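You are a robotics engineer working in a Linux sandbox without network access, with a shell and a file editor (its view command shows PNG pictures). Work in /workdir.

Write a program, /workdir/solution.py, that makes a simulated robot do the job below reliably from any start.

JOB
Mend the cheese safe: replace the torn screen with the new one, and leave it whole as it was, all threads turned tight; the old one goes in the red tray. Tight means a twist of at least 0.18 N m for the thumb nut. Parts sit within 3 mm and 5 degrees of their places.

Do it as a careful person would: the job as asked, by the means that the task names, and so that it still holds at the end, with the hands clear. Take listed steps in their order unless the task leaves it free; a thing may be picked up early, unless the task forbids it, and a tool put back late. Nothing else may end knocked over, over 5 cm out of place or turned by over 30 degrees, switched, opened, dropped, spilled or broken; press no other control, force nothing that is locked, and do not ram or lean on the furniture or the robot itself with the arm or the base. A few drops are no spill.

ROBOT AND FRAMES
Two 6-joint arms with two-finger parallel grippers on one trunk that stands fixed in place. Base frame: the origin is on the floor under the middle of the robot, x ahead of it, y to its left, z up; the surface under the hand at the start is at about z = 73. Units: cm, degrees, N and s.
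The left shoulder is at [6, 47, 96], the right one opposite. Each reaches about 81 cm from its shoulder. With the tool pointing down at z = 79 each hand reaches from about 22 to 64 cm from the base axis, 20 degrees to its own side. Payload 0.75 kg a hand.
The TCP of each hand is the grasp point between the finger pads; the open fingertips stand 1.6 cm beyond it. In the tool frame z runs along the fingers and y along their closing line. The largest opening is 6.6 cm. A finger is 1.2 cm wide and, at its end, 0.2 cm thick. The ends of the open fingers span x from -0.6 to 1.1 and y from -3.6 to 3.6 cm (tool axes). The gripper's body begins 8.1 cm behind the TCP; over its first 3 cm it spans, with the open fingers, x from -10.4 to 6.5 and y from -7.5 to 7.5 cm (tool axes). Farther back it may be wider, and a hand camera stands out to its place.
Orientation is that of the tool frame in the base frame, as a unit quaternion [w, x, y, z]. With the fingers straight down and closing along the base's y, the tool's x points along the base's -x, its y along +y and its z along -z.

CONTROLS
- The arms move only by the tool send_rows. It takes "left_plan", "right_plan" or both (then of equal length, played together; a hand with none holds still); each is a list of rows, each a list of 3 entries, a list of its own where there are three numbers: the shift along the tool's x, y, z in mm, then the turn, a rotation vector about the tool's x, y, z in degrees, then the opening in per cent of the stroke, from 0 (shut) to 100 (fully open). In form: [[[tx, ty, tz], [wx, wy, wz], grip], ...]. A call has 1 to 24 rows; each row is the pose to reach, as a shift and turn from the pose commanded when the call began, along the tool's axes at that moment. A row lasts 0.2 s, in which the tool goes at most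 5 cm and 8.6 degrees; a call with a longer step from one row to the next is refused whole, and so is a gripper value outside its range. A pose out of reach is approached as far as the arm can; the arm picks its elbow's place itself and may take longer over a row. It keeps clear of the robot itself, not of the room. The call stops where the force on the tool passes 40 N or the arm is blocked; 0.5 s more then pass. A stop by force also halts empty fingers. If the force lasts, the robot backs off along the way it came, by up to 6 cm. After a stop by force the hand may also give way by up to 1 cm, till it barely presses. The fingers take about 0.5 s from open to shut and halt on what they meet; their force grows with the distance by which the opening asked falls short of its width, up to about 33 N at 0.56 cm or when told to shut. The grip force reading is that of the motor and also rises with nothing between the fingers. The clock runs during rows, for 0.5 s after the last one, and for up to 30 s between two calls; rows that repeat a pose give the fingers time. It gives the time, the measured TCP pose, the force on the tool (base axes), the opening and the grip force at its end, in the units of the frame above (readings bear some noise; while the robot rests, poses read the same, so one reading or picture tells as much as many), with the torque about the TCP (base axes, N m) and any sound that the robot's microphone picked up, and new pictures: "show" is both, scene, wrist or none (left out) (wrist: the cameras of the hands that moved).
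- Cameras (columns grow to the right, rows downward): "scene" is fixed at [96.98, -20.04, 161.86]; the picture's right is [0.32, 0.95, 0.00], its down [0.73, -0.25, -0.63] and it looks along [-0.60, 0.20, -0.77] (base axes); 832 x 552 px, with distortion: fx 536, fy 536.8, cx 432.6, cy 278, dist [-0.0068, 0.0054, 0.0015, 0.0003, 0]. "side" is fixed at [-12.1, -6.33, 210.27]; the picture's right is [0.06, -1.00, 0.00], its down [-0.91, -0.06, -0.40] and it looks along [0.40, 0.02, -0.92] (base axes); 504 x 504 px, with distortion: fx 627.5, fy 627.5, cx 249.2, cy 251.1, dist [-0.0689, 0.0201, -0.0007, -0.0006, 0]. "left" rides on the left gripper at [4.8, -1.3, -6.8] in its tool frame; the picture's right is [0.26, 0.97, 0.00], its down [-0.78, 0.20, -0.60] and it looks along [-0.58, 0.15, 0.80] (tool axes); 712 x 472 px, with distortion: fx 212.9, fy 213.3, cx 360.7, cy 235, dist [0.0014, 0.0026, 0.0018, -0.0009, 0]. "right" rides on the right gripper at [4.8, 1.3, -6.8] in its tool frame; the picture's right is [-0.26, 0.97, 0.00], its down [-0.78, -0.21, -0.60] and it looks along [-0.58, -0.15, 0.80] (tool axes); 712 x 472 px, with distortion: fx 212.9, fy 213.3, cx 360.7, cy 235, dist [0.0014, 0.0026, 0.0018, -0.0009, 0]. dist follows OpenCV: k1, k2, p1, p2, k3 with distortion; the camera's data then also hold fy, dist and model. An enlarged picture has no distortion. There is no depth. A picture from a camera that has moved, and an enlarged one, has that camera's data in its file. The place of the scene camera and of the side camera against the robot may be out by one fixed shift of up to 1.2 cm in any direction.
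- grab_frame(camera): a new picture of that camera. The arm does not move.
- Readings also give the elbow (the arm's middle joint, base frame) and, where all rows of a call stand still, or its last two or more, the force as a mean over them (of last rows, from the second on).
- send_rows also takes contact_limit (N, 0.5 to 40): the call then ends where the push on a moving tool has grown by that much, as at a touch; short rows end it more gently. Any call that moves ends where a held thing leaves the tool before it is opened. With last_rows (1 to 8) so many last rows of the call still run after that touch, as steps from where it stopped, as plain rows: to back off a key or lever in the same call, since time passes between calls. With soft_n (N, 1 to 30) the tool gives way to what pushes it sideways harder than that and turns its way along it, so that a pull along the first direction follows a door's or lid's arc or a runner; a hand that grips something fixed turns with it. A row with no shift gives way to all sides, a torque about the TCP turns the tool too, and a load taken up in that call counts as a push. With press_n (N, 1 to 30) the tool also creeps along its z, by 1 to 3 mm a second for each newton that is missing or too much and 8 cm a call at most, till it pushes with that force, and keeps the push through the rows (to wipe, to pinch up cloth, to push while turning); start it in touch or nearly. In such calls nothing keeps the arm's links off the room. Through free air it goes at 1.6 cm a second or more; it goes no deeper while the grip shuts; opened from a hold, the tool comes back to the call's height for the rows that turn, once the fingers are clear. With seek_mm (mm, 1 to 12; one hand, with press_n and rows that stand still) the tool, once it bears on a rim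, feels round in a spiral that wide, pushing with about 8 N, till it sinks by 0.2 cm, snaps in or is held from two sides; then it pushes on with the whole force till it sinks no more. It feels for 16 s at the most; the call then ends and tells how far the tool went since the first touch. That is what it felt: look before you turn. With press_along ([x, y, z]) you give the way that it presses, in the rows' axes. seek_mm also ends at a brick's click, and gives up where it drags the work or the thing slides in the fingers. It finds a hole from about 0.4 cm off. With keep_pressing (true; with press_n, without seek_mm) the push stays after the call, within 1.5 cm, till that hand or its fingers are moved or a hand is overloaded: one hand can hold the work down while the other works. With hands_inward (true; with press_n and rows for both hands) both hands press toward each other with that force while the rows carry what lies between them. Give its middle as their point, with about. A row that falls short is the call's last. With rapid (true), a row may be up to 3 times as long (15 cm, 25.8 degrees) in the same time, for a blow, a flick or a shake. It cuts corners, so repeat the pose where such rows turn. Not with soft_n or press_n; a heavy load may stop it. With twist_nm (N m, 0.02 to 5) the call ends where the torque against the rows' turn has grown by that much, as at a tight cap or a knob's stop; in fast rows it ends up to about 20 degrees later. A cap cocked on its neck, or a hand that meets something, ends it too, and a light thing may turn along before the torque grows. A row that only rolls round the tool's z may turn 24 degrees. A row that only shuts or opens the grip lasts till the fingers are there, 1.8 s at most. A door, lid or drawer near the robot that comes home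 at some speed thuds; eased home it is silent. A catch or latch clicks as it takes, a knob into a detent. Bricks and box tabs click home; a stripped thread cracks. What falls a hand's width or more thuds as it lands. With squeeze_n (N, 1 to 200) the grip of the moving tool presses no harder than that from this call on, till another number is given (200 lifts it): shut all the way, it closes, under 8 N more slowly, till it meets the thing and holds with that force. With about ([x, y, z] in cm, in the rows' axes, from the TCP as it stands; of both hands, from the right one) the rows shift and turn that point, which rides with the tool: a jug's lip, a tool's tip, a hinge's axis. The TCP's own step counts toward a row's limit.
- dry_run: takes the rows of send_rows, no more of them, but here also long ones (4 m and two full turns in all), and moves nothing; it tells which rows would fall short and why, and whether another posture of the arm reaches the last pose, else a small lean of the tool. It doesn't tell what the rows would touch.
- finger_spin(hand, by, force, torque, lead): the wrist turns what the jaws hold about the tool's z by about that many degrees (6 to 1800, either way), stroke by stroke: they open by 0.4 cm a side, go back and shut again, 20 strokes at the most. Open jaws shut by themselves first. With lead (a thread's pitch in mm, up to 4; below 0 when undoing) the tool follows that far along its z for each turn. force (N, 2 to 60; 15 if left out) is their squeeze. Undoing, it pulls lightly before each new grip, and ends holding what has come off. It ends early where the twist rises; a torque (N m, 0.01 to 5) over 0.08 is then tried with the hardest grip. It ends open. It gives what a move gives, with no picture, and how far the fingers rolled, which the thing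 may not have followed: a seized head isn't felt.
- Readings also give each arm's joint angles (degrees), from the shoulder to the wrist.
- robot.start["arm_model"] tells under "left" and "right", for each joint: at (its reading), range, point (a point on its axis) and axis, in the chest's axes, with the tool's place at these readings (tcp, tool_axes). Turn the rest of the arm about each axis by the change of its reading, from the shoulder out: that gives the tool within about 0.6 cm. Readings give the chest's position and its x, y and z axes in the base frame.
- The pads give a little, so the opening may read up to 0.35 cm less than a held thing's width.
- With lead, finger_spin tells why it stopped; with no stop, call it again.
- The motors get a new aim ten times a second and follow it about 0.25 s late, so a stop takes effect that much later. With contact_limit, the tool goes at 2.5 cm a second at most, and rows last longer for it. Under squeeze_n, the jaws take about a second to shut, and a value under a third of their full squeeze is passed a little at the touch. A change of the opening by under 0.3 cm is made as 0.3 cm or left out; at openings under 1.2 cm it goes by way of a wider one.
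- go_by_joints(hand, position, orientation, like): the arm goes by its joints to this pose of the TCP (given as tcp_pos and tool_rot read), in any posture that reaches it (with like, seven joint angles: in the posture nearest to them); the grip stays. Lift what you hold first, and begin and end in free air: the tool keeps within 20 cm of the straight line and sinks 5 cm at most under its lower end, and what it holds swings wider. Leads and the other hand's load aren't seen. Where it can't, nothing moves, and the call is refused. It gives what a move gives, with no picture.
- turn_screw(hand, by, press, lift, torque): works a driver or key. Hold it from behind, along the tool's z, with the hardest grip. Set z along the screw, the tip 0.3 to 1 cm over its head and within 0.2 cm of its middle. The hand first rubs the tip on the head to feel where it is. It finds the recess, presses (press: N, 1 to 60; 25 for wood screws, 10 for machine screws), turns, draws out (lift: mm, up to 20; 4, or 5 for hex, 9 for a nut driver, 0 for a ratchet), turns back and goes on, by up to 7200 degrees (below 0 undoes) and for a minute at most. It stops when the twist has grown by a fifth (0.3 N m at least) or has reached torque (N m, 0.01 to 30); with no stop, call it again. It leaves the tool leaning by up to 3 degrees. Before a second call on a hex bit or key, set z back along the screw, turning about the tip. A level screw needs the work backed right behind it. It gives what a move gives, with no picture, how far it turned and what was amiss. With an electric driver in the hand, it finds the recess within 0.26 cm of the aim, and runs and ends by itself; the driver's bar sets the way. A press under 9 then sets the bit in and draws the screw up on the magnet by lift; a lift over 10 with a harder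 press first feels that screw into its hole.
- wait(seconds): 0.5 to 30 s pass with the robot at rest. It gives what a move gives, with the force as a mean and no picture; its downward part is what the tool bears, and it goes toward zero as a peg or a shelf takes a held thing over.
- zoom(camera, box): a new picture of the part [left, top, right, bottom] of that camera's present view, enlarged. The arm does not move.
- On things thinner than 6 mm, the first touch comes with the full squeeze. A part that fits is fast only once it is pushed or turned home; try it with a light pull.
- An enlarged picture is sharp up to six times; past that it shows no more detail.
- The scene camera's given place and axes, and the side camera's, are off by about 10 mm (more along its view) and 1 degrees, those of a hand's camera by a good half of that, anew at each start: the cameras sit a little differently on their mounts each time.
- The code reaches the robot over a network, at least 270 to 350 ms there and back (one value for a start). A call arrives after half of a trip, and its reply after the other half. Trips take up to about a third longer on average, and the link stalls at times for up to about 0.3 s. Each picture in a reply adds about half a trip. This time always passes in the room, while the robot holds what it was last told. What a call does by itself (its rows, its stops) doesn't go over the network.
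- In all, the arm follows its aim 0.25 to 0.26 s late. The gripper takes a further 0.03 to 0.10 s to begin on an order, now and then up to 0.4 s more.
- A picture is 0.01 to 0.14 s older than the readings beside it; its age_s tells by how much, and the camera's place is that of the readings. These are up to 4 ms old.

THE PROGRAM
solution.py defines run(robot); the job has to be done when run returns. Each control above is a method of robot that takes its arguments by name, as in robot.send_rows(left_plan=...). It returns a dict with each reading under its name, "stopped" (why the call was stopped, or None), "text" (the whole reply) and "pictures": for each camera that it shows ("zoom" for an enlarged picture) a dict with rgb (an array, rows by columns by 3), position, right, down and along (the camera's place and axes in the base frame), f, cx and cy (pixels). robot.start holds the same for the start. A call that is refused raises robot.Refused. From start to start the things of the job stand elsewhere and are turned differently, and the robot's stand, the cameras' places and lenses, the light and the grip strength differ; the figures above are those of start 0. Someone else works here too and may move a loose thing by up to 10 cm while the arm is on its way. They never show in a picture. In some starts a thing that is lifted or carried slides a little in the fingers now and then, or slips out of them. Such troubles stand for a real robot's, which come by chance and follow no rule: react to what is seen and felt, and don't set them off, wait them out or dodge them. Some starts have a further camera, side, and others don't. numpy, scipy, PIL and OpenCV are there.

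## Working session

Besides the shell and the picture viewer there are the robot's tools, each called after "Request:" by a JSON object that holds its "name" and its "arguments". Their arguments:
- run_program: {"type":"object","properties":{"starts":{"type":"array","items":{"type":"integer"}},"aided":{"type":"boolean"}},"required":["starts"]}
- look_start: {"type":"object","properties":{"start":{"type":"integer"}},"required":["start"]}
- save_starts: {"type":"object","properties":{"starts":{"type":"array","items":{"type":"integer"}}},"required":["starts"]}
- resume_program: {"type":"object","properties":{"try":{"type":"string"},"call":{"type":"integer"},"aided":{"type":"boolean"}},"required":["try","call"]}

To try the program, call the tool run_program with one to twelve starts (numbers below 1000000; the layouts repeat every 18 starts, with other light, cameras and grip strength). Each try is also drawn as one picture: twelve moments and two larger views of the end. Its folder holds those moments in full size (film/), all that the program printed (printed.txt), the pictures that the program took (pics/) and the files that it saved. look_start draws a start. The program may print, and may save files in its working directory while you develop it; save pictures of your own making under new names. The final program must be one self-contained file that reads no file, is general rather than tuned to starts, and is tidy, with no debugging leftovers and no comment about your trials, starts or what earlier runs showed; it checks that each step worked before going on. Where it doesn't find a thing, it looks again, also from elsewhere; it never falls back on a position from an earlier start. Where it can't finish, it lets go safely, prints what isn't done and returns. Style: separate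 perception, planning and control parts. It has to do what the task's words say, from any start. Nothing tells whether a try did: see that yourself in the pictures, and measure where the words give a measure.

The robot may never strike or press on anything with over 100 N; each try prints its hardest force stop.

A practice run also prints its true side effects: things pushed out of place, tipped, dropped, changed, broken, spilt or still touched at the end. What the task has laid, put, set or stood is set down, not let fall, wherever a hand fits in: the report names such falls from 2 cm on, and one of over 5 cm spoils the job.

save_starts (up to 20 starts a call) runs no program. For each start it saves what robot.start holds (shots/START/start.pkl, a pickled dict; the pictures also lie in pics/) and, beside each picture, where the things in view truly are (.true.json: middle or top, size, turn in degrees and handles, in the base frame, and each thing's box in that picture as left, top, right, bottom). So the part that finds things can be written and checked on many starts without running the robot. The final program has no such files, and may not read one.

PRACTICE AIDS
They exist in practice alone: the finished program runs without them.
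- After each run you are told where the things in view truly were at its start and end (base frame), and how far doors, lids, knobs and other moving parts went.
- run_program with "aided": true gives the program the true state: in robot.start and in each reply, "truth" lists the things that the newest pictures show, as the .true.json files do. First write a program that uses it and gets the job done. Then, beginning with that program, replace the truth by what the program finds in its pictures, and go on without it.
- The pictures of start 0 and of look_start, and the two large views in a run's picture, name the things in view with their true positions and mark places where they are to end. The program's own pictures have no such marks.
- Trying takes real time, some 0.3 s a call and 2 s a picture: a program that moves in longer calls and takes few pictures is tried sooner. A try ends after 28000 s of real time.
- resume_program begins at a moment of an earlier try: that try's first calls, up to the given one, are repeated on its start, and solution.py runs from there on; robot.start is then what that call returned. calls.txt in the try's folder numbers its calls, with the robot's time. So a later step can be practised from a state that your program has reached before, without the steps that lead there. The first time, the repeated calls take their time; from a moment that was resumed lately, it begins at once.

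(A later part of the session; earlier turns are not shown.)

View /workdir/runs/055_start411/film.png

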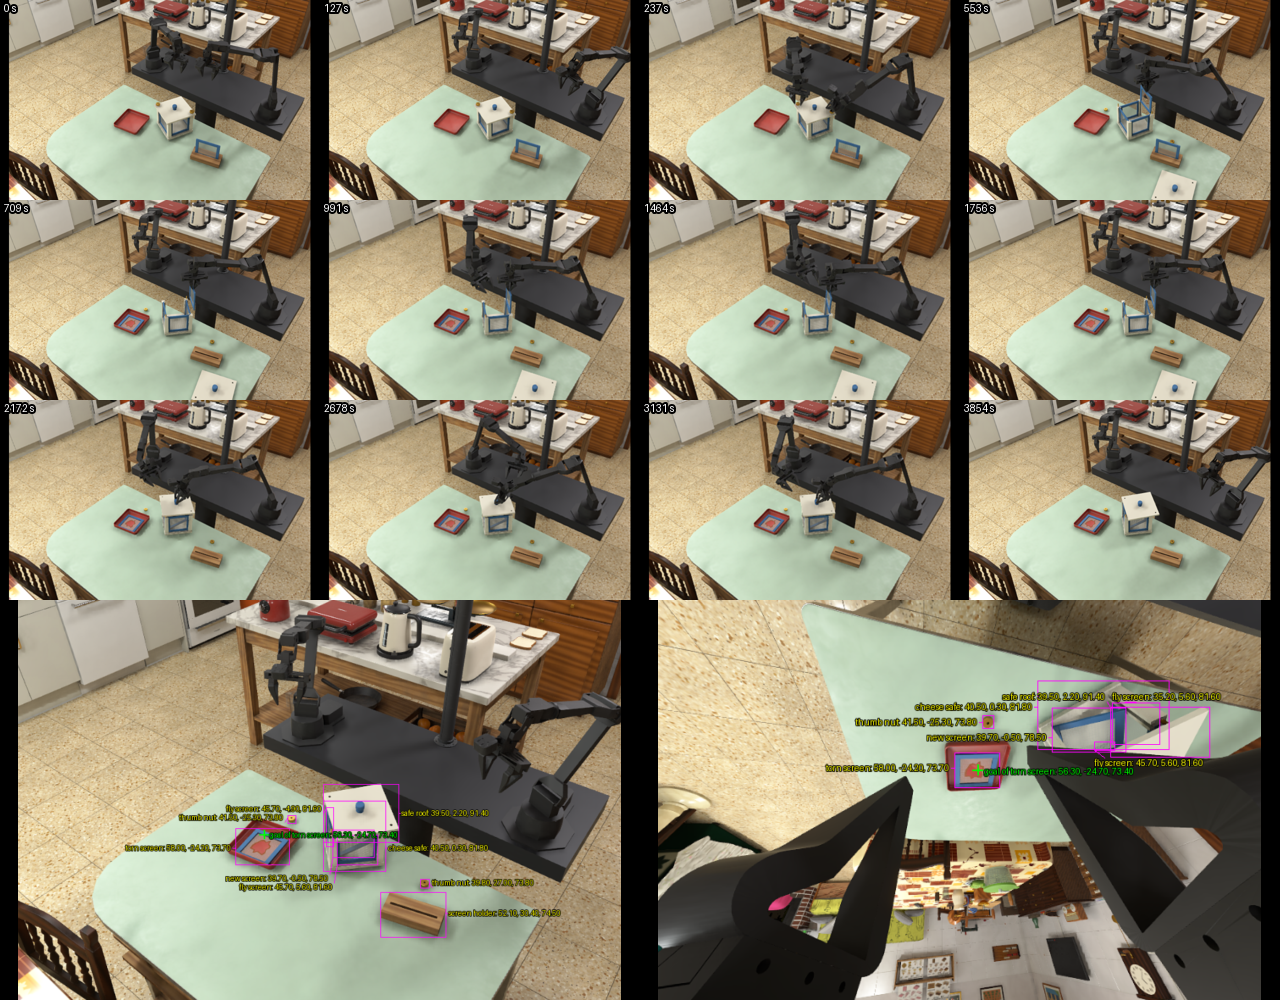

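View /workdir/runs/055_start412/film.png

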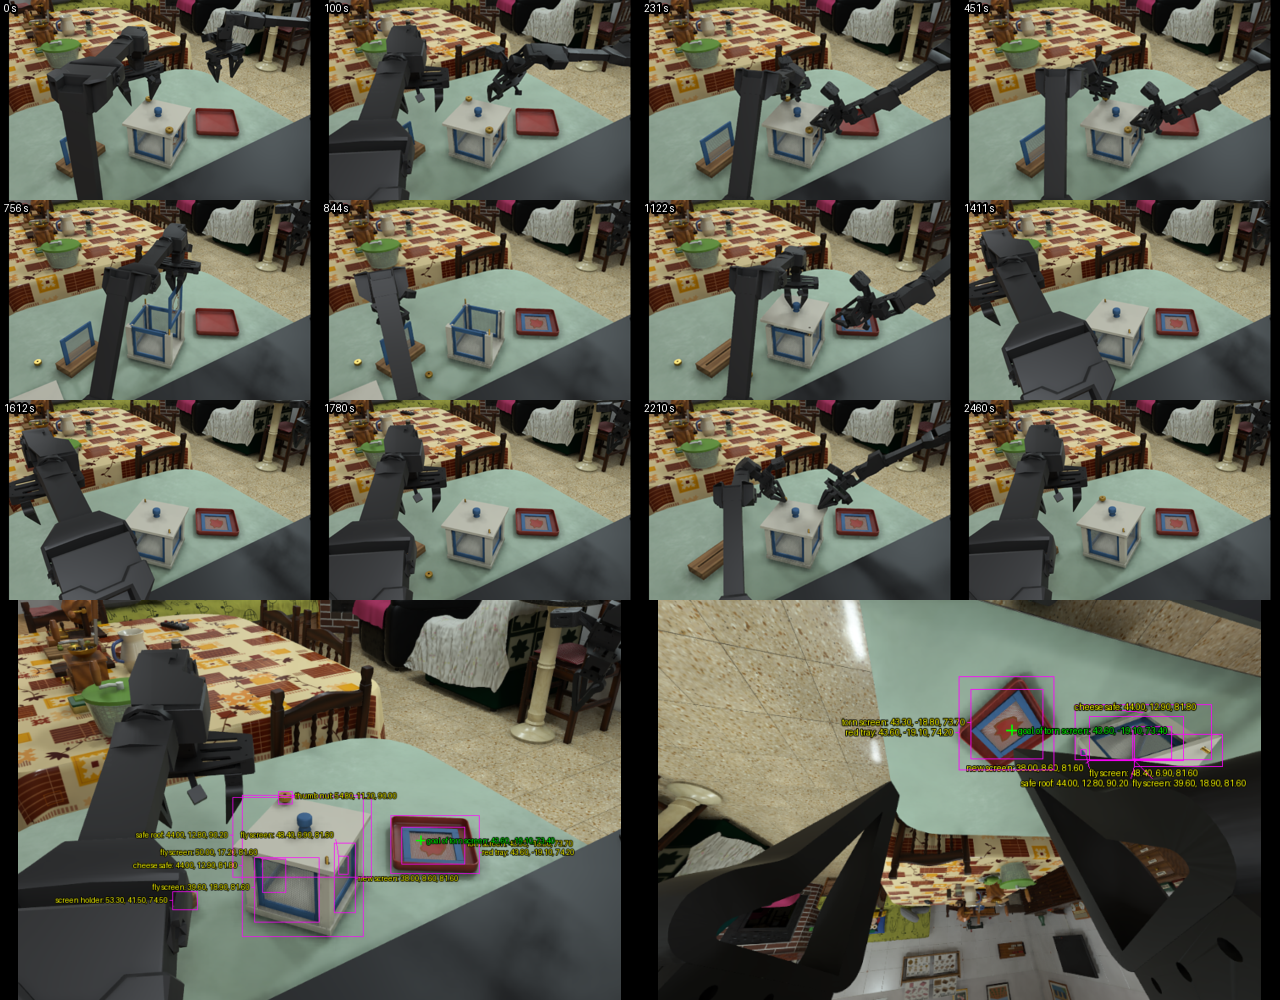

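```bash
cd /workdir; cat src/i_job.py | sed -n 1,330p
```

```text
# ======================================================================== the job

# One turn of a seated nut: the twist at each step, and whether the jaws rode over the knurl of a nut that stood still.
Nip = namedtuple("Nip", "twists slipped")


class Job(Crew):
    """The steps of the mending, in their order. Each can be taken up again from wherever it was broken off."""
    TOUR = [(0, 20, 0, 16), (35, 25, 60, 14), (0, 10, 130, 13), (-35, 25, 0, 14), (0, 15, -70, 13),
            (0, 15, -130, 13), (0, 35, 0, 15)]
    NUTS = ("first nut", "second nut")
    TIGHT, FIRM = 0.18, 0.5
    FALLEN, IN_HOLDER = (2, 2, 0.6, 8, 8, 12), (0.1, 0.1, 0.05, 0, 1.5, 0.3)

    def __init__(self, robot):
        super().__init__(robot)
        self.slot, self.studs, self.lost = None, {}, {}
        self.undone, self.nips = dict.fromkeys(self.NUTS, 0.0), {nut: [] for nut in self.NUTS}

    def steps(self):
        first, second = self.NUTS
        return [("find the safe", self.find_safe), ("find the new screen and the tray", self.find_rest),
                ("take off the first nut", self.take_off, first), ("take off the second nut", self.take_off, second),
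                ("take off the roof", self.take_off_roof), ("pull out the torn screen", self.pull_screen),
                ("lay the torn screen in the tray", self.lay_screen), ("put in the new screen", self.put_in_screen),
                ("put the roof back", self.put_on_roof),
                ("screw the second nut back on", self.screw_on, second),
                ("screw the first nut back on", self.screw_on, first), ("draw the hands clear", self.retire)]

    def mend(self):
        """Do the steps, as far as they can be done. Returns the titles of those that were not."""
        steps, undone = self.steps(), []
        for index, (title, step, *args) in enumerate(steps):
            try:
                self.attempt(step, *args)
            except Exception as trouble:
                print(f"Could not {title}: {trouble}.")
                self.let_go()
                if (step not in (self.lay_screen, self.screw_on) or self.parent("torn screen") == "safe"
                        or any(arm.loaded for arm in self.arms.values())):
                    return undone + [title for title, *_ in steps[index:]]
                undone.append(title)
        return undone

    def parent(self, name):
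        return self.world.things[name].parent

    # -------------------------------------------------------------------- setbacks

    def attempt(self, step, *args):
        """Do a step; after a setback, get clear, find what has gone astray and do it again."""
        for tries_left in range(4, -1, -1):
            try:
                for name in list(self.lost):
                    self.find_again(name)
                return step(*args)
            except Trouble as trouble:
                NOTE("SETBACK", repr(trouble))
                self.take_stock(trouble)
                if not tries_left:
                    raise

    def take_stock(self, trouble):
        """Note what has slipped from a hand or has been moved, and get the hands clear."""
        world, reply = self.world, self.robot.wait(seconds=0.5)
        self.plan.setbacks += 1
        if isinstance(trouble, Moved) and self.parent(trouble.name) not in OTHER:
            self.lost.update({name: world.pose(name) for name in (world.root(trouble.name), trouble.name)})
        for side, arm in self.arms.items():
            arm.take_in(reply)
            if arm.empty or not arm.loaded:
                arm.loaded = False
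                for name in world.held(side):
                    self.lost[name] = world.pose(name)
                    world.put(name, "table", self.AWAY, np.zeros(6))
        for side in OTHER:
            with suppress(Trouble):
                self.withdraw(side)

    def seats(self, name):
        """The places in other things where a part may sit."""
        if name in self.studs:
            return [("safe", self.studs[name] @ shift(z=THREAD))]
        if name == "roof":
            return [("safe", ROOF_SEAT)]
        if name in ("torn screen", "new screen"):
            return [("safe", SLOTS[self.slot])] + [("holder", HOLDER_SLOT)] * (name == "new screen")
        return []

    def sits(self, name, parent, seat):
        """Whether two views show a part in a seat."""
        world = self.world
        world.put(name, parent, seat, (0.1, 0.1, 0.3, 1, 1, 0.3))
        seen = [world.observe(picture, name, search=True) for picture in islice(self.views(name), 2)]
        x, y, z = (inv(seat) @ world.within(parent, name))[:3, 3]
        return bool(seen) and all(seen) and max(abs(x), abs(y), z) < 0.45

    def find_again(self, name):
        """Find a thing that has been moved or has slipped from a hand."""
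        world, last = self.world, self.lost[name]
        seats = [(parent, seat) for parent, seat in self.seats(name)
                 if norm((world.pose(parent) @ seat - last)[:2, 3]) < 12]
        if name == "holder":
            world.forget("new screen")
            self.find_holder(near(last[:3, 3], 30))
        elif not any(self.sits(name, *seat) for seat in seats):
            self.find_near(name, inv(world.pose("table")) @ last)
        NOTE("found", name, self.parent(name), step_of(world.pose(name)), tilt(world.pose(name)))
        del self.lost[name]

    def find_near(self, name, last):
        """Search round a thing's last pose over the table. A part may also have fallen on the safe or against it."""
        world, shape, safe = self.world, self.world.shape(name), self.world.pose("safe")[:3, 3]
        top = AHEAD if self.plan.bare is None else inland(self.plan.bare) > 0
        areas, spread, level = {0: near(last[:3, 3], 45) & top}, on_table(2, 5), 0
        if name not in ("safe", "tray"):
            areas[ROOF_TOP], spread, level = near(safe, 10), self.FALLEN, world.ground(last[:3, 3], name)
        roofed = name == "safe" and "roof" in world.things and self.parent("roof") == "safe"
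        searches = [(ROOFED_SAFE if roofed else shape, areas, spread, [footing(last, shape, level)])]
        searches += [(leaning, {0: near(safe, 25)}, spread) for leaning in LEANING_ROOFS if shape is ROOF]
        try:
            self.find(name, *searches)
        finally:
            world.reshape(name, shape)
        pose = world.within("table", name)
        if shape is NUT:
            pose = levelled(pose) if tilt(pose) < 20 else pose
        elif shape is not SCREEN:
            pose = pose @ nearest_turn(inv(pose) @ unturned(pose) @ inv(unturned(last)) @ last, 90)
        world.put(name, "table", pose, np.divide(spread, 10), pivot=footing(pose, shape, pose[2, 3]))

    def let_go(self):
        """Put down what the hands hold and draw them clear, as far as that can be done."""
        self.lost.clear()
        for side in OTHER:
            for name in self.world.held(side):
                with suppress(Trouble):
                    self.park(name)
        for side in OTHER:
            with suppress(Trouble):
                self.retire(side)

    # -------------------------------------------------------------------- looking round

    def find_safe(self):
        """Find the safe, and learn the arms' and cameras' errors by looking at it from many sides."""
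        world = self.world
        self.find("safe", (SHUT_SAFE, {0: AHEAD}))
        for side in self.plan.by_distance(world.pose("safe")[:3, 3]):
            self.retire(OTHER[side])
            for index, (swing, lean, roll, distance) in enumerate(self.TOUR):
                middle = apply(world.pose("safe"), (0, 0, ROOF_TOP))
                picture = self.regard(side, middle, distance, bearings=[self.plan.bearing(side, middle) + swing],
                                      leans=range(lean, 58, 3), rolls=[roll])
                if picture:
                    if index == 0:
                        world.balance(picture)
                    if index in (0, 3):
                        world.observe(picture, side)
                    if not world.observe(picture, "safe", search=index < 3):
                        self.confirm(picture, "safe")
        self.retire()
        for camera in set(world.cameras) - set(OTHER):
            picture = self.look(camera)
            world.observe(picture, "safe", search=True)
            world.balance(picture)
        world.reshape("safe", ROOFED_SAFE)
        self.studs = dict(zip(self.NUTS, sorted(STUDS, key=lambda stud: -min(
            norm((world.pose("safe") @ stud)[:3, 3] - arm.shoulder) for arm in world.arms.values()))))
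        for nut, stud in self.studs.items():
            world.put(nut, "safe", stud, (0.08, 0.08, 0.02, 0, 0, 0), NUT)

    def find_holder(self, area):
        self.find("holder", (FULL_HOLDER, {0: area}))
        self.world.reshape("holder", HOLDER)
        self.world.put("new screen", "holder", HOLDER_SLOT, self.IN_HOLDER, SCREEN)

    def find_rest(self):
        """Find the new screen and the tray, and set aside some of the bare table for the roof."""
        world = self.world
        area = AHEAD & ~near(world.pose("safe")[:3, 3], 11)
        world.forget("new screen")
        self.find_holder(area)
        self.find("tray", (TRAY, {0: area}))
        self.retire()
        for camera in set(world.cameras) - set(OTHER):
            picture = self.look(camera)
            for name in ("tray", "holder", "new screen"):
                world.observe(picture, name, search=name != "new screen")
        self.plan.bare = bare_table(self.survey())
        world.put("roof", "safe", ROOF_SEAT, np.zeros(6), ROOF)
        hold = self.plan.upright_hold(knob_grip, "roof", self.roof_parking, self.NUTS)
        world.forget("roof")
        if hold is None:
            raise Trouble("there is no room on the table for the roof")
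        place = inv(world.pose("table")) @ hold[-1]
        world.put("room for the roof", "table", place, np.zeros(6), Shape([], ROOF.bulk, []))

    # -------------------------------------------------------------------- loose parts

    def take(self, name, grip, goal, width):
        """Take a round part in a grip that can bring it to a goal. Returns the hand and the goal's place."""
        if self.parent(name) in OTHER:
            self.park(name)
        for _ in range(5):
            lying = self.world.pose(name)
            hold = (tilt(lying) < 20 or goal == self.roof_parking) and self.plan.upright_hold(grip, name, goal)
            if hold:
                side, yaw, lean, place = hold
                NOTE("take", name, side, yaw, lean)
                self.lift(side, name, lambda pose: unturned(pose) @ grip(yaw, lean), width, lying[:3, 2])
                return side, place
            if name in self.NUTS:
                self.stand_up(name)
            elif goal != self.roof_parking:
                self.move_roof()
        raise Trouble(f"neither hand can take the {name}")

    def park(self, name):
        """Put a held thing on the bare table: upright if the hand can do that, else as it hangs."""
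        world, side, shape = self.world, self.parent(name), self.world.shape(name)
        self.feel(side, name)
        for rest in (shape.rests[0], resting(shape.bulk, world.pose(name)[:3, :3])):
            place = self.plan.parking(side, name, world.within(name, side), rest)
            if place is not None:
                self.set_down(side, name, place)
                return self.confirm(self.look(side), name)
        raise Trouble(f"there is no room on the table for the {name}")

    def stand_up(self, nut):
        """Move a nut that lies awkwardly to a handy place, turning it upright as far as one go allows."""
        (side, yaw, lean, place), lying = self.plan.righting(nut), self.world.pose(nut)
        NOTE("right", nut, side, yaw, lean, tilt(lying), tilt(place))
        grip = inv(lying) @ lying_nut_grip(lying, yaw, lean)
        width = np.ptp(np.vstack([solid.corners for solid in NUT.solids]) @ grip[:3, 1])
        self.lift(side, nut, lambda pose: lying_nut_grip(pose, yaw, lean), width)
        self.set_down(side, nut, place, grip)
        self.lost[nut] = self.world.pose(nut)
        self.find_again(nut)

    # -------------------------------------------------------------------- nuts

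    def height(self, nut):
        """How far a nut stands over the roof."""
        return self.world.within("safe", nut)[2, 3] - ROOF_TOP

    def begin_strokes(self, nut):
        """Bring one hand round a nut, with the other bearing on the roof so that the safe stays put."""
        world, plan = self.world, self.plan.strokes(nut)
        NOTE("plan", plan.side, plan.lean, plan.yaws[0], plan.yaws[-1])
        helper = self.arms[OTHER[plan.side]]
        self.retire(plan.side)
        helper.open_to(0)
        self.travel(helper.side, shift(z=4) @ world.pose("safe") @ plan.helper)
        self.confirm(self.look(helper.side), "safe")
        helper.go(shift(z=0.8) @ world.pose("safe") @ plan.helper, 1.0)
        self.steady(plan)
        self.approach(plan.side, nut, lambda _: self.on_nut(nut, plan, np.median(plan.yaws)), 4.0)
        return plan

    def steady(self, plan):
        self.arms[OTHER[plan.side]].go(shift(z=-1.0) @ self.world.pose("safe") @ plan.helper, 0.3, free=False)

    def end_strokes(self, plan):
        self.arms[OTHER[plan.side]].rise(3, 0.8, free=False)
        self.retire(OTHER[plan.side])

    def on_nut(self, nut, plan, yaw):
        return shift(*self.world.pose(nut)[:3, 3]) @ nut_grip(yaw, plan.lean, self.height(nut))

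    def swing(self, nut, plan, last):
        """Let go of a nut and go round it with open fingers, then see where it stands."""
        arm, pace, middle = self.arms[plan.side], 8 if plan.lean else 20, np.median(plan.yaws)
        first = middle + wrap(heading(arm.pose[:3, 1]) - 90 - middle)
        arm.open_to(4.0)
        yaws = np.linspace(first, last, int(abs(last - first) / pace) + 2)[1:]
        arm.send(arm.commands_for([self.on_nut(nut, plan, yaw) for yaw in yaws], 1.2 * pace), rapid=True, show="wrist")
        self.world.belief.loosen(nut, (0.01, 0.01, 0.1, 0, 0, 0))
        self.confirm(self.world.picture(plan.side, arm.reply["pictures"][plan.side]), nut)
        arm.settle(self.on_nut(nut, plan, last), 0.25, 0.25, 3)

    def homeward(self, nut, home):
        """A small shift that steers a nut, and with it the safe, back towards its place."""
        stray = (home - self.world.pose(nut)[:3, 3]) * (1, 1, 0)
        return stray * 0.45 / max(norm(stray), 0.45)

    def stroke(self, nut, plan, first, last, home, press=0.0, **guard):
        """Take hold of a nut and turn it along its thread."""
        arm, pace = self.arms[plan.side], 8 if plan.lean else 20
        self.swing(nut, plan, first)
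        stray = self.homeward(nut, home) - press * UP
        poses = [shift(*stray * min(1, 3 * share) + UP * PITCH * share * (last - first) / 360)
                 @ self.on_nut(nut, plan, first + share * (last - first))
                 for share in np.linspace(0, 1, int(abs(last - first) / pace) + 2)[1:]]
        commands = [arm.command] + arm.commands_for(poses, 1.2 * pace)
        arm.send(commands + commands[-1:], [0.0] * (len(commands) + 1), False, rapid=True, **guard)
        NOTE("stroke", nut, round(self.height(nut), 2), stray, arm.twist, arm.reading("force"), arm.opening)
        if arm.opening < NUT_WIDTH / 2:
            raise Moved(nut)

    def take_off(self, nut):
        world = self.world
        if self.parent(nut) == "safe":
            plan = self.begin_strokes(nut)
            arm, home = self.arms[plan.side], world.pose(nut)[:3, 3]
            while self.undone[nut] < THREAD + 0.3 * PITCH or self.height(nut) < THREAD / 2:
                if self.undone[nut] > 3 * THREAD:
                    raise Trouble(f"the {nut} does not come loose")
                self.stroke(nut, plan, plan.yaws[0], plan.yaws[-1], home)
                self.undone[nut] += PITCH * np.ptp(plan.yaws) / 360
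            self.undone[nut] = THREAD - PITCH
            self.swing(nut, plan, np.median(plan.yaws))
            self.grasp(plan.side, nut, NUT_WIDTH)
            arm.draw_up(1.8, 0.3)
            arm.go(self.plan.overhead(plan.side, arm.pose, arm.pose[2, 3] + 3), 1.0)
            self.end_strokes(plan)
        if self.parent(nut) in OTHER:
            self.park(nut)
        if world.ground(world.pose(nut)[:3, 3], nut) > 0:
            self.stand_up(nut)

    def put_on(self, nut):
        world, stud = self.world, nut + " stud"

        def goal(side, grip, spare):
            top = world.pose(stud)[:3, 3] + (0, 0, THREAD)
            yaws = self.plan.bearing(side, top) - heading(-grip[:3, 0]) + np.array([0, -20, 20, -40, 40])
            return self.plan.setting(side, grip, [frame(rot_z(yaw), top) for yaw in yaws], 2.5, [nut, stud], spare)

        if self.parent(nut) != "safe":
```

```bash
cd /workdir; cat src/i_job.py | sed -n 331,600p
```

```text
            world.put(stud, "safe", self.studs[nut], (0.1, 0.1, 0, 0, 0, 0), STUD)
            side, place = self.take(nut, nut_grip, goal, NUT_WIDTH)
            turn = (inv(world.pose("safe")) @ place)[:3, :3]

            def over_stud(height):
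                return frame(turn, apply(world.within("safe", stud), (0, 0, height)))

            self.present(side, nut, over_stud(STUD_TOP - ROOF_TOP))
            self.fit_in(side, nut, over_stud(STUD_TOP - ROOF_TOP), NUT_FITTING)
            self.push_home(side, nut, over_stud(THREAD))
            self.arms[side].open_to(4.2)
            world.put(nut, "safe", unturned(over_stud(THREAD)), (0.08, 0.08, 0.1, 0, 0, 0))
            self.arms[side].rise(4, 1.0)
            if not world.observe(self.look(side), nut):
                raise Moved(nut)
        world.forget(stud)

    def nip(self, nut, plan, home, friction):
        """Turn a seated nut on in small steps with the hardest grip, till that slips."""
        arm, first, twists, openings = self.arms[plan.side], plan.yaws[-1], [], []
        self.swing(nut, plan, first)
        arm.shut()
        steer = shift(*self.homeward(nut, home))
        for yaw in first - np.arange(5, min(np.ptp(plan.yaws), 46), 5):
            arm.send(arm.commands_for([steer @ self.on_nut(nut, plan, yaw)]) * 2, free=False)
            twists.append((arm.twist - friction) / np.cos(np.radians(plan.lean)))
            openings.append(arm.opening)
            past_peak = twists[-1] < max(twists) - 0.1 > 0.1 or openings[-1] < max(openings) - 0.1
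            if past_peak or sum(twist > self.FIRM for twist in twists) == 2:
                break
        NOTE("nip", nut, self.height(nut), friction, np.array(twists), plan.lean, np.ptp(openings))
        return Nip(twists, np.ptp(openings) > 0.015)

    def is_tight(self, nut):
        """Whether a nut has held against the hardest grip often enough. One reading of the twist is too unsure."""
        twists = np.array([twist for nip in self.nips[nut] for twist in nip.twists])
        slips = sum(nip.slipped for nip in self.nips[nut])
        return sum(twists > self.FIRM) >= 4 or slips >= (3 if sum(twists > self.TIGHT + 0.01) >= 16 else 10)

    def run_down(self, nut, plan, home, frictions):
        """Turn a nut on by one stroke. Returns whether it met its seat; if not, the stroke tells of the friction."""
        arm, press = self.arms[plan.side], 0.3 * (self.height(nut) > THREAD - 1.5 * PITCH)
        try:
            self.stroke(nut, plan, plan.yaws[-1], plan.yaws[0], home, press, twist_nm=0.12)
        except Stopped:
            if "torque" not in arm.reply["stopped"]:
                raise
            self.steady(plan)
            return True
        if arm.twist > np.median(frictions) + 0.1 and self.height(nut) < 2 * PITCH:
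            return True
        frictions.append(arm.twist)
        return False

    def screw_on(self, nut):
        """Put a nut on, run it down and make it tight."""
        self.put_on(nut)
        plan = self.begin_strokes(nut)
        home, frictions, nips = self.world.pose(nut)[:3, 3], [0.17], self.nips[nut]
        while not self.is_tight(nut):
            if len(frictions) * np.ptp(plan.yaws) > 720 * THREAD / PITCH or len(nips) > 27:
                raise Trouble(f"the {nut} does not get tight")
            seated = nips and (nips[-1].slipped or max(nips[-1].twists) > self.TIGHT / 2)
            if seated or self.run_down(nut, plan, home, frictions):
                nips.append(self.nip(nut, plan, home, np.median(frictions)))
        self.swing(nut, plan, np.median(plan.yaws))
        self.arms[plan.side].rise(4, 1.0)
        self.end_strokes(plan)
        if self.height(nut) > THREAD / 2:
            raise Trouble(f"the {nut} has seized above the roof")

    # -------------------------------------------------------------------- roof

    def roof_parking(self, side, grip, _):
        return self.plan.parking(side, "roof", grip)

    def move_roof(self):
        """Bring the roof to a handy place on the table."""
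        side, place = self.take("roof", knob_grip, self.roof_parking, KNOB_WIDTH)
        self.world.belief.loosen("safe", on_table(0.2, 1))
        self.set_down(side, "roof", place)
        self.confirm(self.look(side), "roof")

    def take_off_roof(self):
        world = self.world
        if "roof" not in world.things:
            world.forget("room for the roof")
            world.put("roof", "safe", ROOF_SEAT, (0.05, 0.05, 0.01, 0, 0, 0.3), ROOF)
            world.reshape("safe", open_safe())
        if self.parent("roof") in OTHER:
            self.park("roof")
        lying = world.pose("roof")
        if self.parent("roof") == "safe" or tilt(lying) > 20 or world.ground(lying[:3, 3], "roof") > 0:
            self.move_roof()

    def put_on_roof(self):
        world = self.world

        def goal(side, grip, spare):
            bearing = self.plan.bearing(side, world.pose("safe")[:3, 3])
            places = [world.pose("safe") @ ROOF_SEAT @ frame(rot_z(turn)) for turn in (0, 180)]
            places.sort(key=lambda place: abs(wrap(heading(-(place @ grip)[:3, 0]) - bearing)))
            return self.plan.setting(side, grip, places, 3.5, ["roof"], spare)

        if self.parent("roof") != "safe":
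            side, place = self.take("roof", knob_grip, goal, KNOB_WIDTH)
            seat = ROOF_SEAT @ nearest_turn(inv(world.pose("safe")) @ place, 180)
            mouth = shift(z=STUD_TOP - POST_TOP) @ seat
            self.present(side, "roof", mouth)
            self.fit_in(side, "roof", mouth, ROOF_FITTING)
            self.push_home(side, "roof", seat)
            self.arms[side].open_to(4.6)
            world.put("roof", "safe", seat, (0.1, 0.1, 0.1, 0.5, 0.5, 0.5))
            self.arms[side].rise(3, 1.0)
            self.confirm(self.look(side), "roof")
            NOTE("seated", step_of(inv(seat) @ world.within("safe", "roof")))
        world.forget("roof")
        world.reshape("safe", ROOFED_SAFE)
        world.belief.loosen("safe", on_table(0.15, 0.6))

    # -------------------------------------------------------------------- screens

    def find_tear(self):
        """Look at the screens, the nearest first, till one shows a tear from two sides."""
        world = self.world
        for slot in sorted(range(4), key=lambda slot: (world.pose("safe") @ SLOTS[slot])[0, 3]):
            areas = []
            for swing in ((-25, 25), (-10, 10), (-40, 0))[self.plan.setbacks % 3]:
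                mesh = world.pose("safe") @ SLOTS[slot] @ shift(z=8)
                facing = heading(mesh[:3, 0] * np.sign(mesh[0, 0] + 1e-6))
                for side in self.plan.by_distance(mesh[:3, 3]):
                    self.retire(OTHER[side])
                    picture = self.regard(side, mesh[:3, 3], 15, bearings=[facing + swing, facing + 180 + swing],
                                          leans=(25, 15, 35, 45))
                    if picture:
                        self.confirm(picture, "safe")
                        areas.append(tear_area(world, picture, slot))
                        break
            NOTE("tear", slot, np.array(areas))
            if areas and min(areas) > 1:
                return slot
        raise Trouble("no screen shows a tear")

    def pull_screen(self):
        world, name = self.world, "torn screen"
        if self.slot is None:
            self.slot = self.find_tear()
            world.reshape("safe", open_safe(self.slot))
            world.put(name, "safe", SLOTS[self.slot], (0.04, 0.04, 0.03, 0, 0, 0), SCREEN)
        if self.parent(name) != "safe":
            return
        for side in self.plan.by_distance(world.pose("tray")[:3, 3])[::-1]:
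            grip = self.plan.screen_hold(side, [self.plan.slot_stand(self.slot)])
            if grip is not None:
                break
        else:
            raise Trouble("neither hand can pull the torn screen out")
        self.draw_out(side, name, grip, SCREEN_LIFT)

    def draw_out(self, side, name, grip, height):
        """Take a standing screen by its top bar and draw it up out of its grooves."""
        self.retire(OTHER[side])
        self.approach(side, name, lambda pose: pose @ grip, 3.0)
        self.grasp(side, name, SCREEN_THICK)
        self.arms[side].draw_up(height, 0.7 if height > 5 else 0.5)
        self.feel(side, name)

    def pass_over(self, name, grips):
        """Pass a screen from the hand that holds it to the other, which takes it in one of some grips."""
        world, giver = self.world, self.arms[self.parent(name)]
        taker = self.arms[OTHER[giver.side]]
        place, grip = self.plan.handover(giver.side, world.within(name, giver.side), grips)
        self.retire(taker.side)
        self.travel(giver.side, self.holding(giver.side, name, place))
        self.feel(giver.side, name)
        taker.open_to(4.0)
        self.travel(taker.side, world.pose(name) @ grip @ shift(z=-7))
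        world.track_held(name, [self.look(side) for side in (giver.side, taker.side, "scene")])
        for depth in (3, 0):
            taker.go(world.pose(name) @ grip @ shift(z=-depth), 1.0)
            world.observe(self.look(taker.side), name)
        taker.settle(world.pose(name) @ grip, 0.15, 0.15, 3)
        self.grasp(taker.side, name, SCREEN_THICK)
        giver.open_to(4.0)
        giver.go(giver.pose @ shift(z=-5), 1.0)
        self.retire(giver.side)

    def ready(self, name, use, grips):
        """Pass a screen between the hands till `use` has a plan for a hand and its grip. Returns hand and plan.

        `grips` gives the grips in which a hand may take it over.
        """
        if self.parent(name) not in OTHER:
            raise Trouble(f"the {name} has fallen flat, so that the fingers cannot get hold of it")
        for _ in range(4):
            side = self.parent(name)
            self.feel(side, name)
            plan = use(side, self.world.within(name, side))
            if plan is not None:
                return side, plan
            self.pass_over(name, grips(OTHER[side]))
        raise Trouble(f"no grip on the {name} will do")

    def in_tray(self, name):
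        middle = apply(self.world.within("tray", name), (0, 0, SCREEN_TALL / 2))
        return self.parent(name) == "table" and abs(middle).max() < 3

    def lay_screen(self):
        world, name = self.world, "torn screen"
        self.pull_screen()
        if self.in_tray(name):
            return
        for _ in range(2):
            side, (entry, path) = self.ready(name, self.plan.laying, lambda _: SIDE_GRIPS)
            self.retire(OTHER[side])
            self.travel(side, entry[0])
            self.confirm(self.look(side), "tray")
        arm = self.arms[side]
        for pose, pace in zip(entry[1:], (1.0, 0.5, 0.3)):
            arm.go(pose, pace, free=pace == 1.0)
        arm.open_to(4.0)
        self.lost[name] = world.pose("tray") @ ON_ITS_BACK
        world.put(name, "table", self.AWAY, np.zeros(6))
        arm.follow(path, free=False)
        self.find_again(name)
        if not self.in_tray(name):
            raise Trouble("the torn screen has missed the tray")

    def put_in_screen(self):
        """Slide the new screen into the empty slot, the same way up as it stood and turned the short way."""
        world, name = self.world, "new screen"

        def grips(taker):
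            best, grip = self.plan.entry_hold(self.slot, name, (taker, OTHER[taker]))
            return [grip] if best == taker and not on_top_bar(world.within(name, OTHER[taker])) else SIDE_GRIPS

        if self.parent(name) == "holder":
            turn = nearest_turn(world.within(name, "safe") @ SLOTS[self.slot], 180)
            world.put(name, "holder", world.within("holder", name) @ turn, self.IN_HOLDER)
            side, grip = self.plan.entry_hold(self.slot, name, self.plan.by_distance(world.pose(name)[:3, 3]))
            NOTE("hold", side, step_of(grip))
            self.draw_out(side, name, grip, 3)
            self.withdraw(side)
        if self.parent(name) != "safe":
            side, end = self.ready(name, partial(self.plan.entry, self.slot), grips)
            mouth = shift(z=POST_TOP - end[2, 3]) @ end
            self.present(side, name, mouth, 2.0)
            self.fit_in(side, name, mouth, SCREEN_FITTING)
            self.push_home(side, name, end)
            self.arms[side].open_to(2.5)
            seat = shift(z=SLOTS[self.slot][2, 3] - end[2, 3]) @ end
            world.put(name, "safe", seat, (0.05, 0.05, 0.4, 0, 0, 0))
            self.arms[side].rise(5, 1.0)
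            self.confirm(self.look(side), name)
            NOTE("seated", step_of(inv(seat) @ world.within("safe", name)))
        world.forget(name)
        world.reshape("safe", open_safe())


def run(robot):
    undone = Job(robot).mend()
    print("Not done: " + "; ".join(undone) + "." if undone else "The cheese safe is mended.")
```

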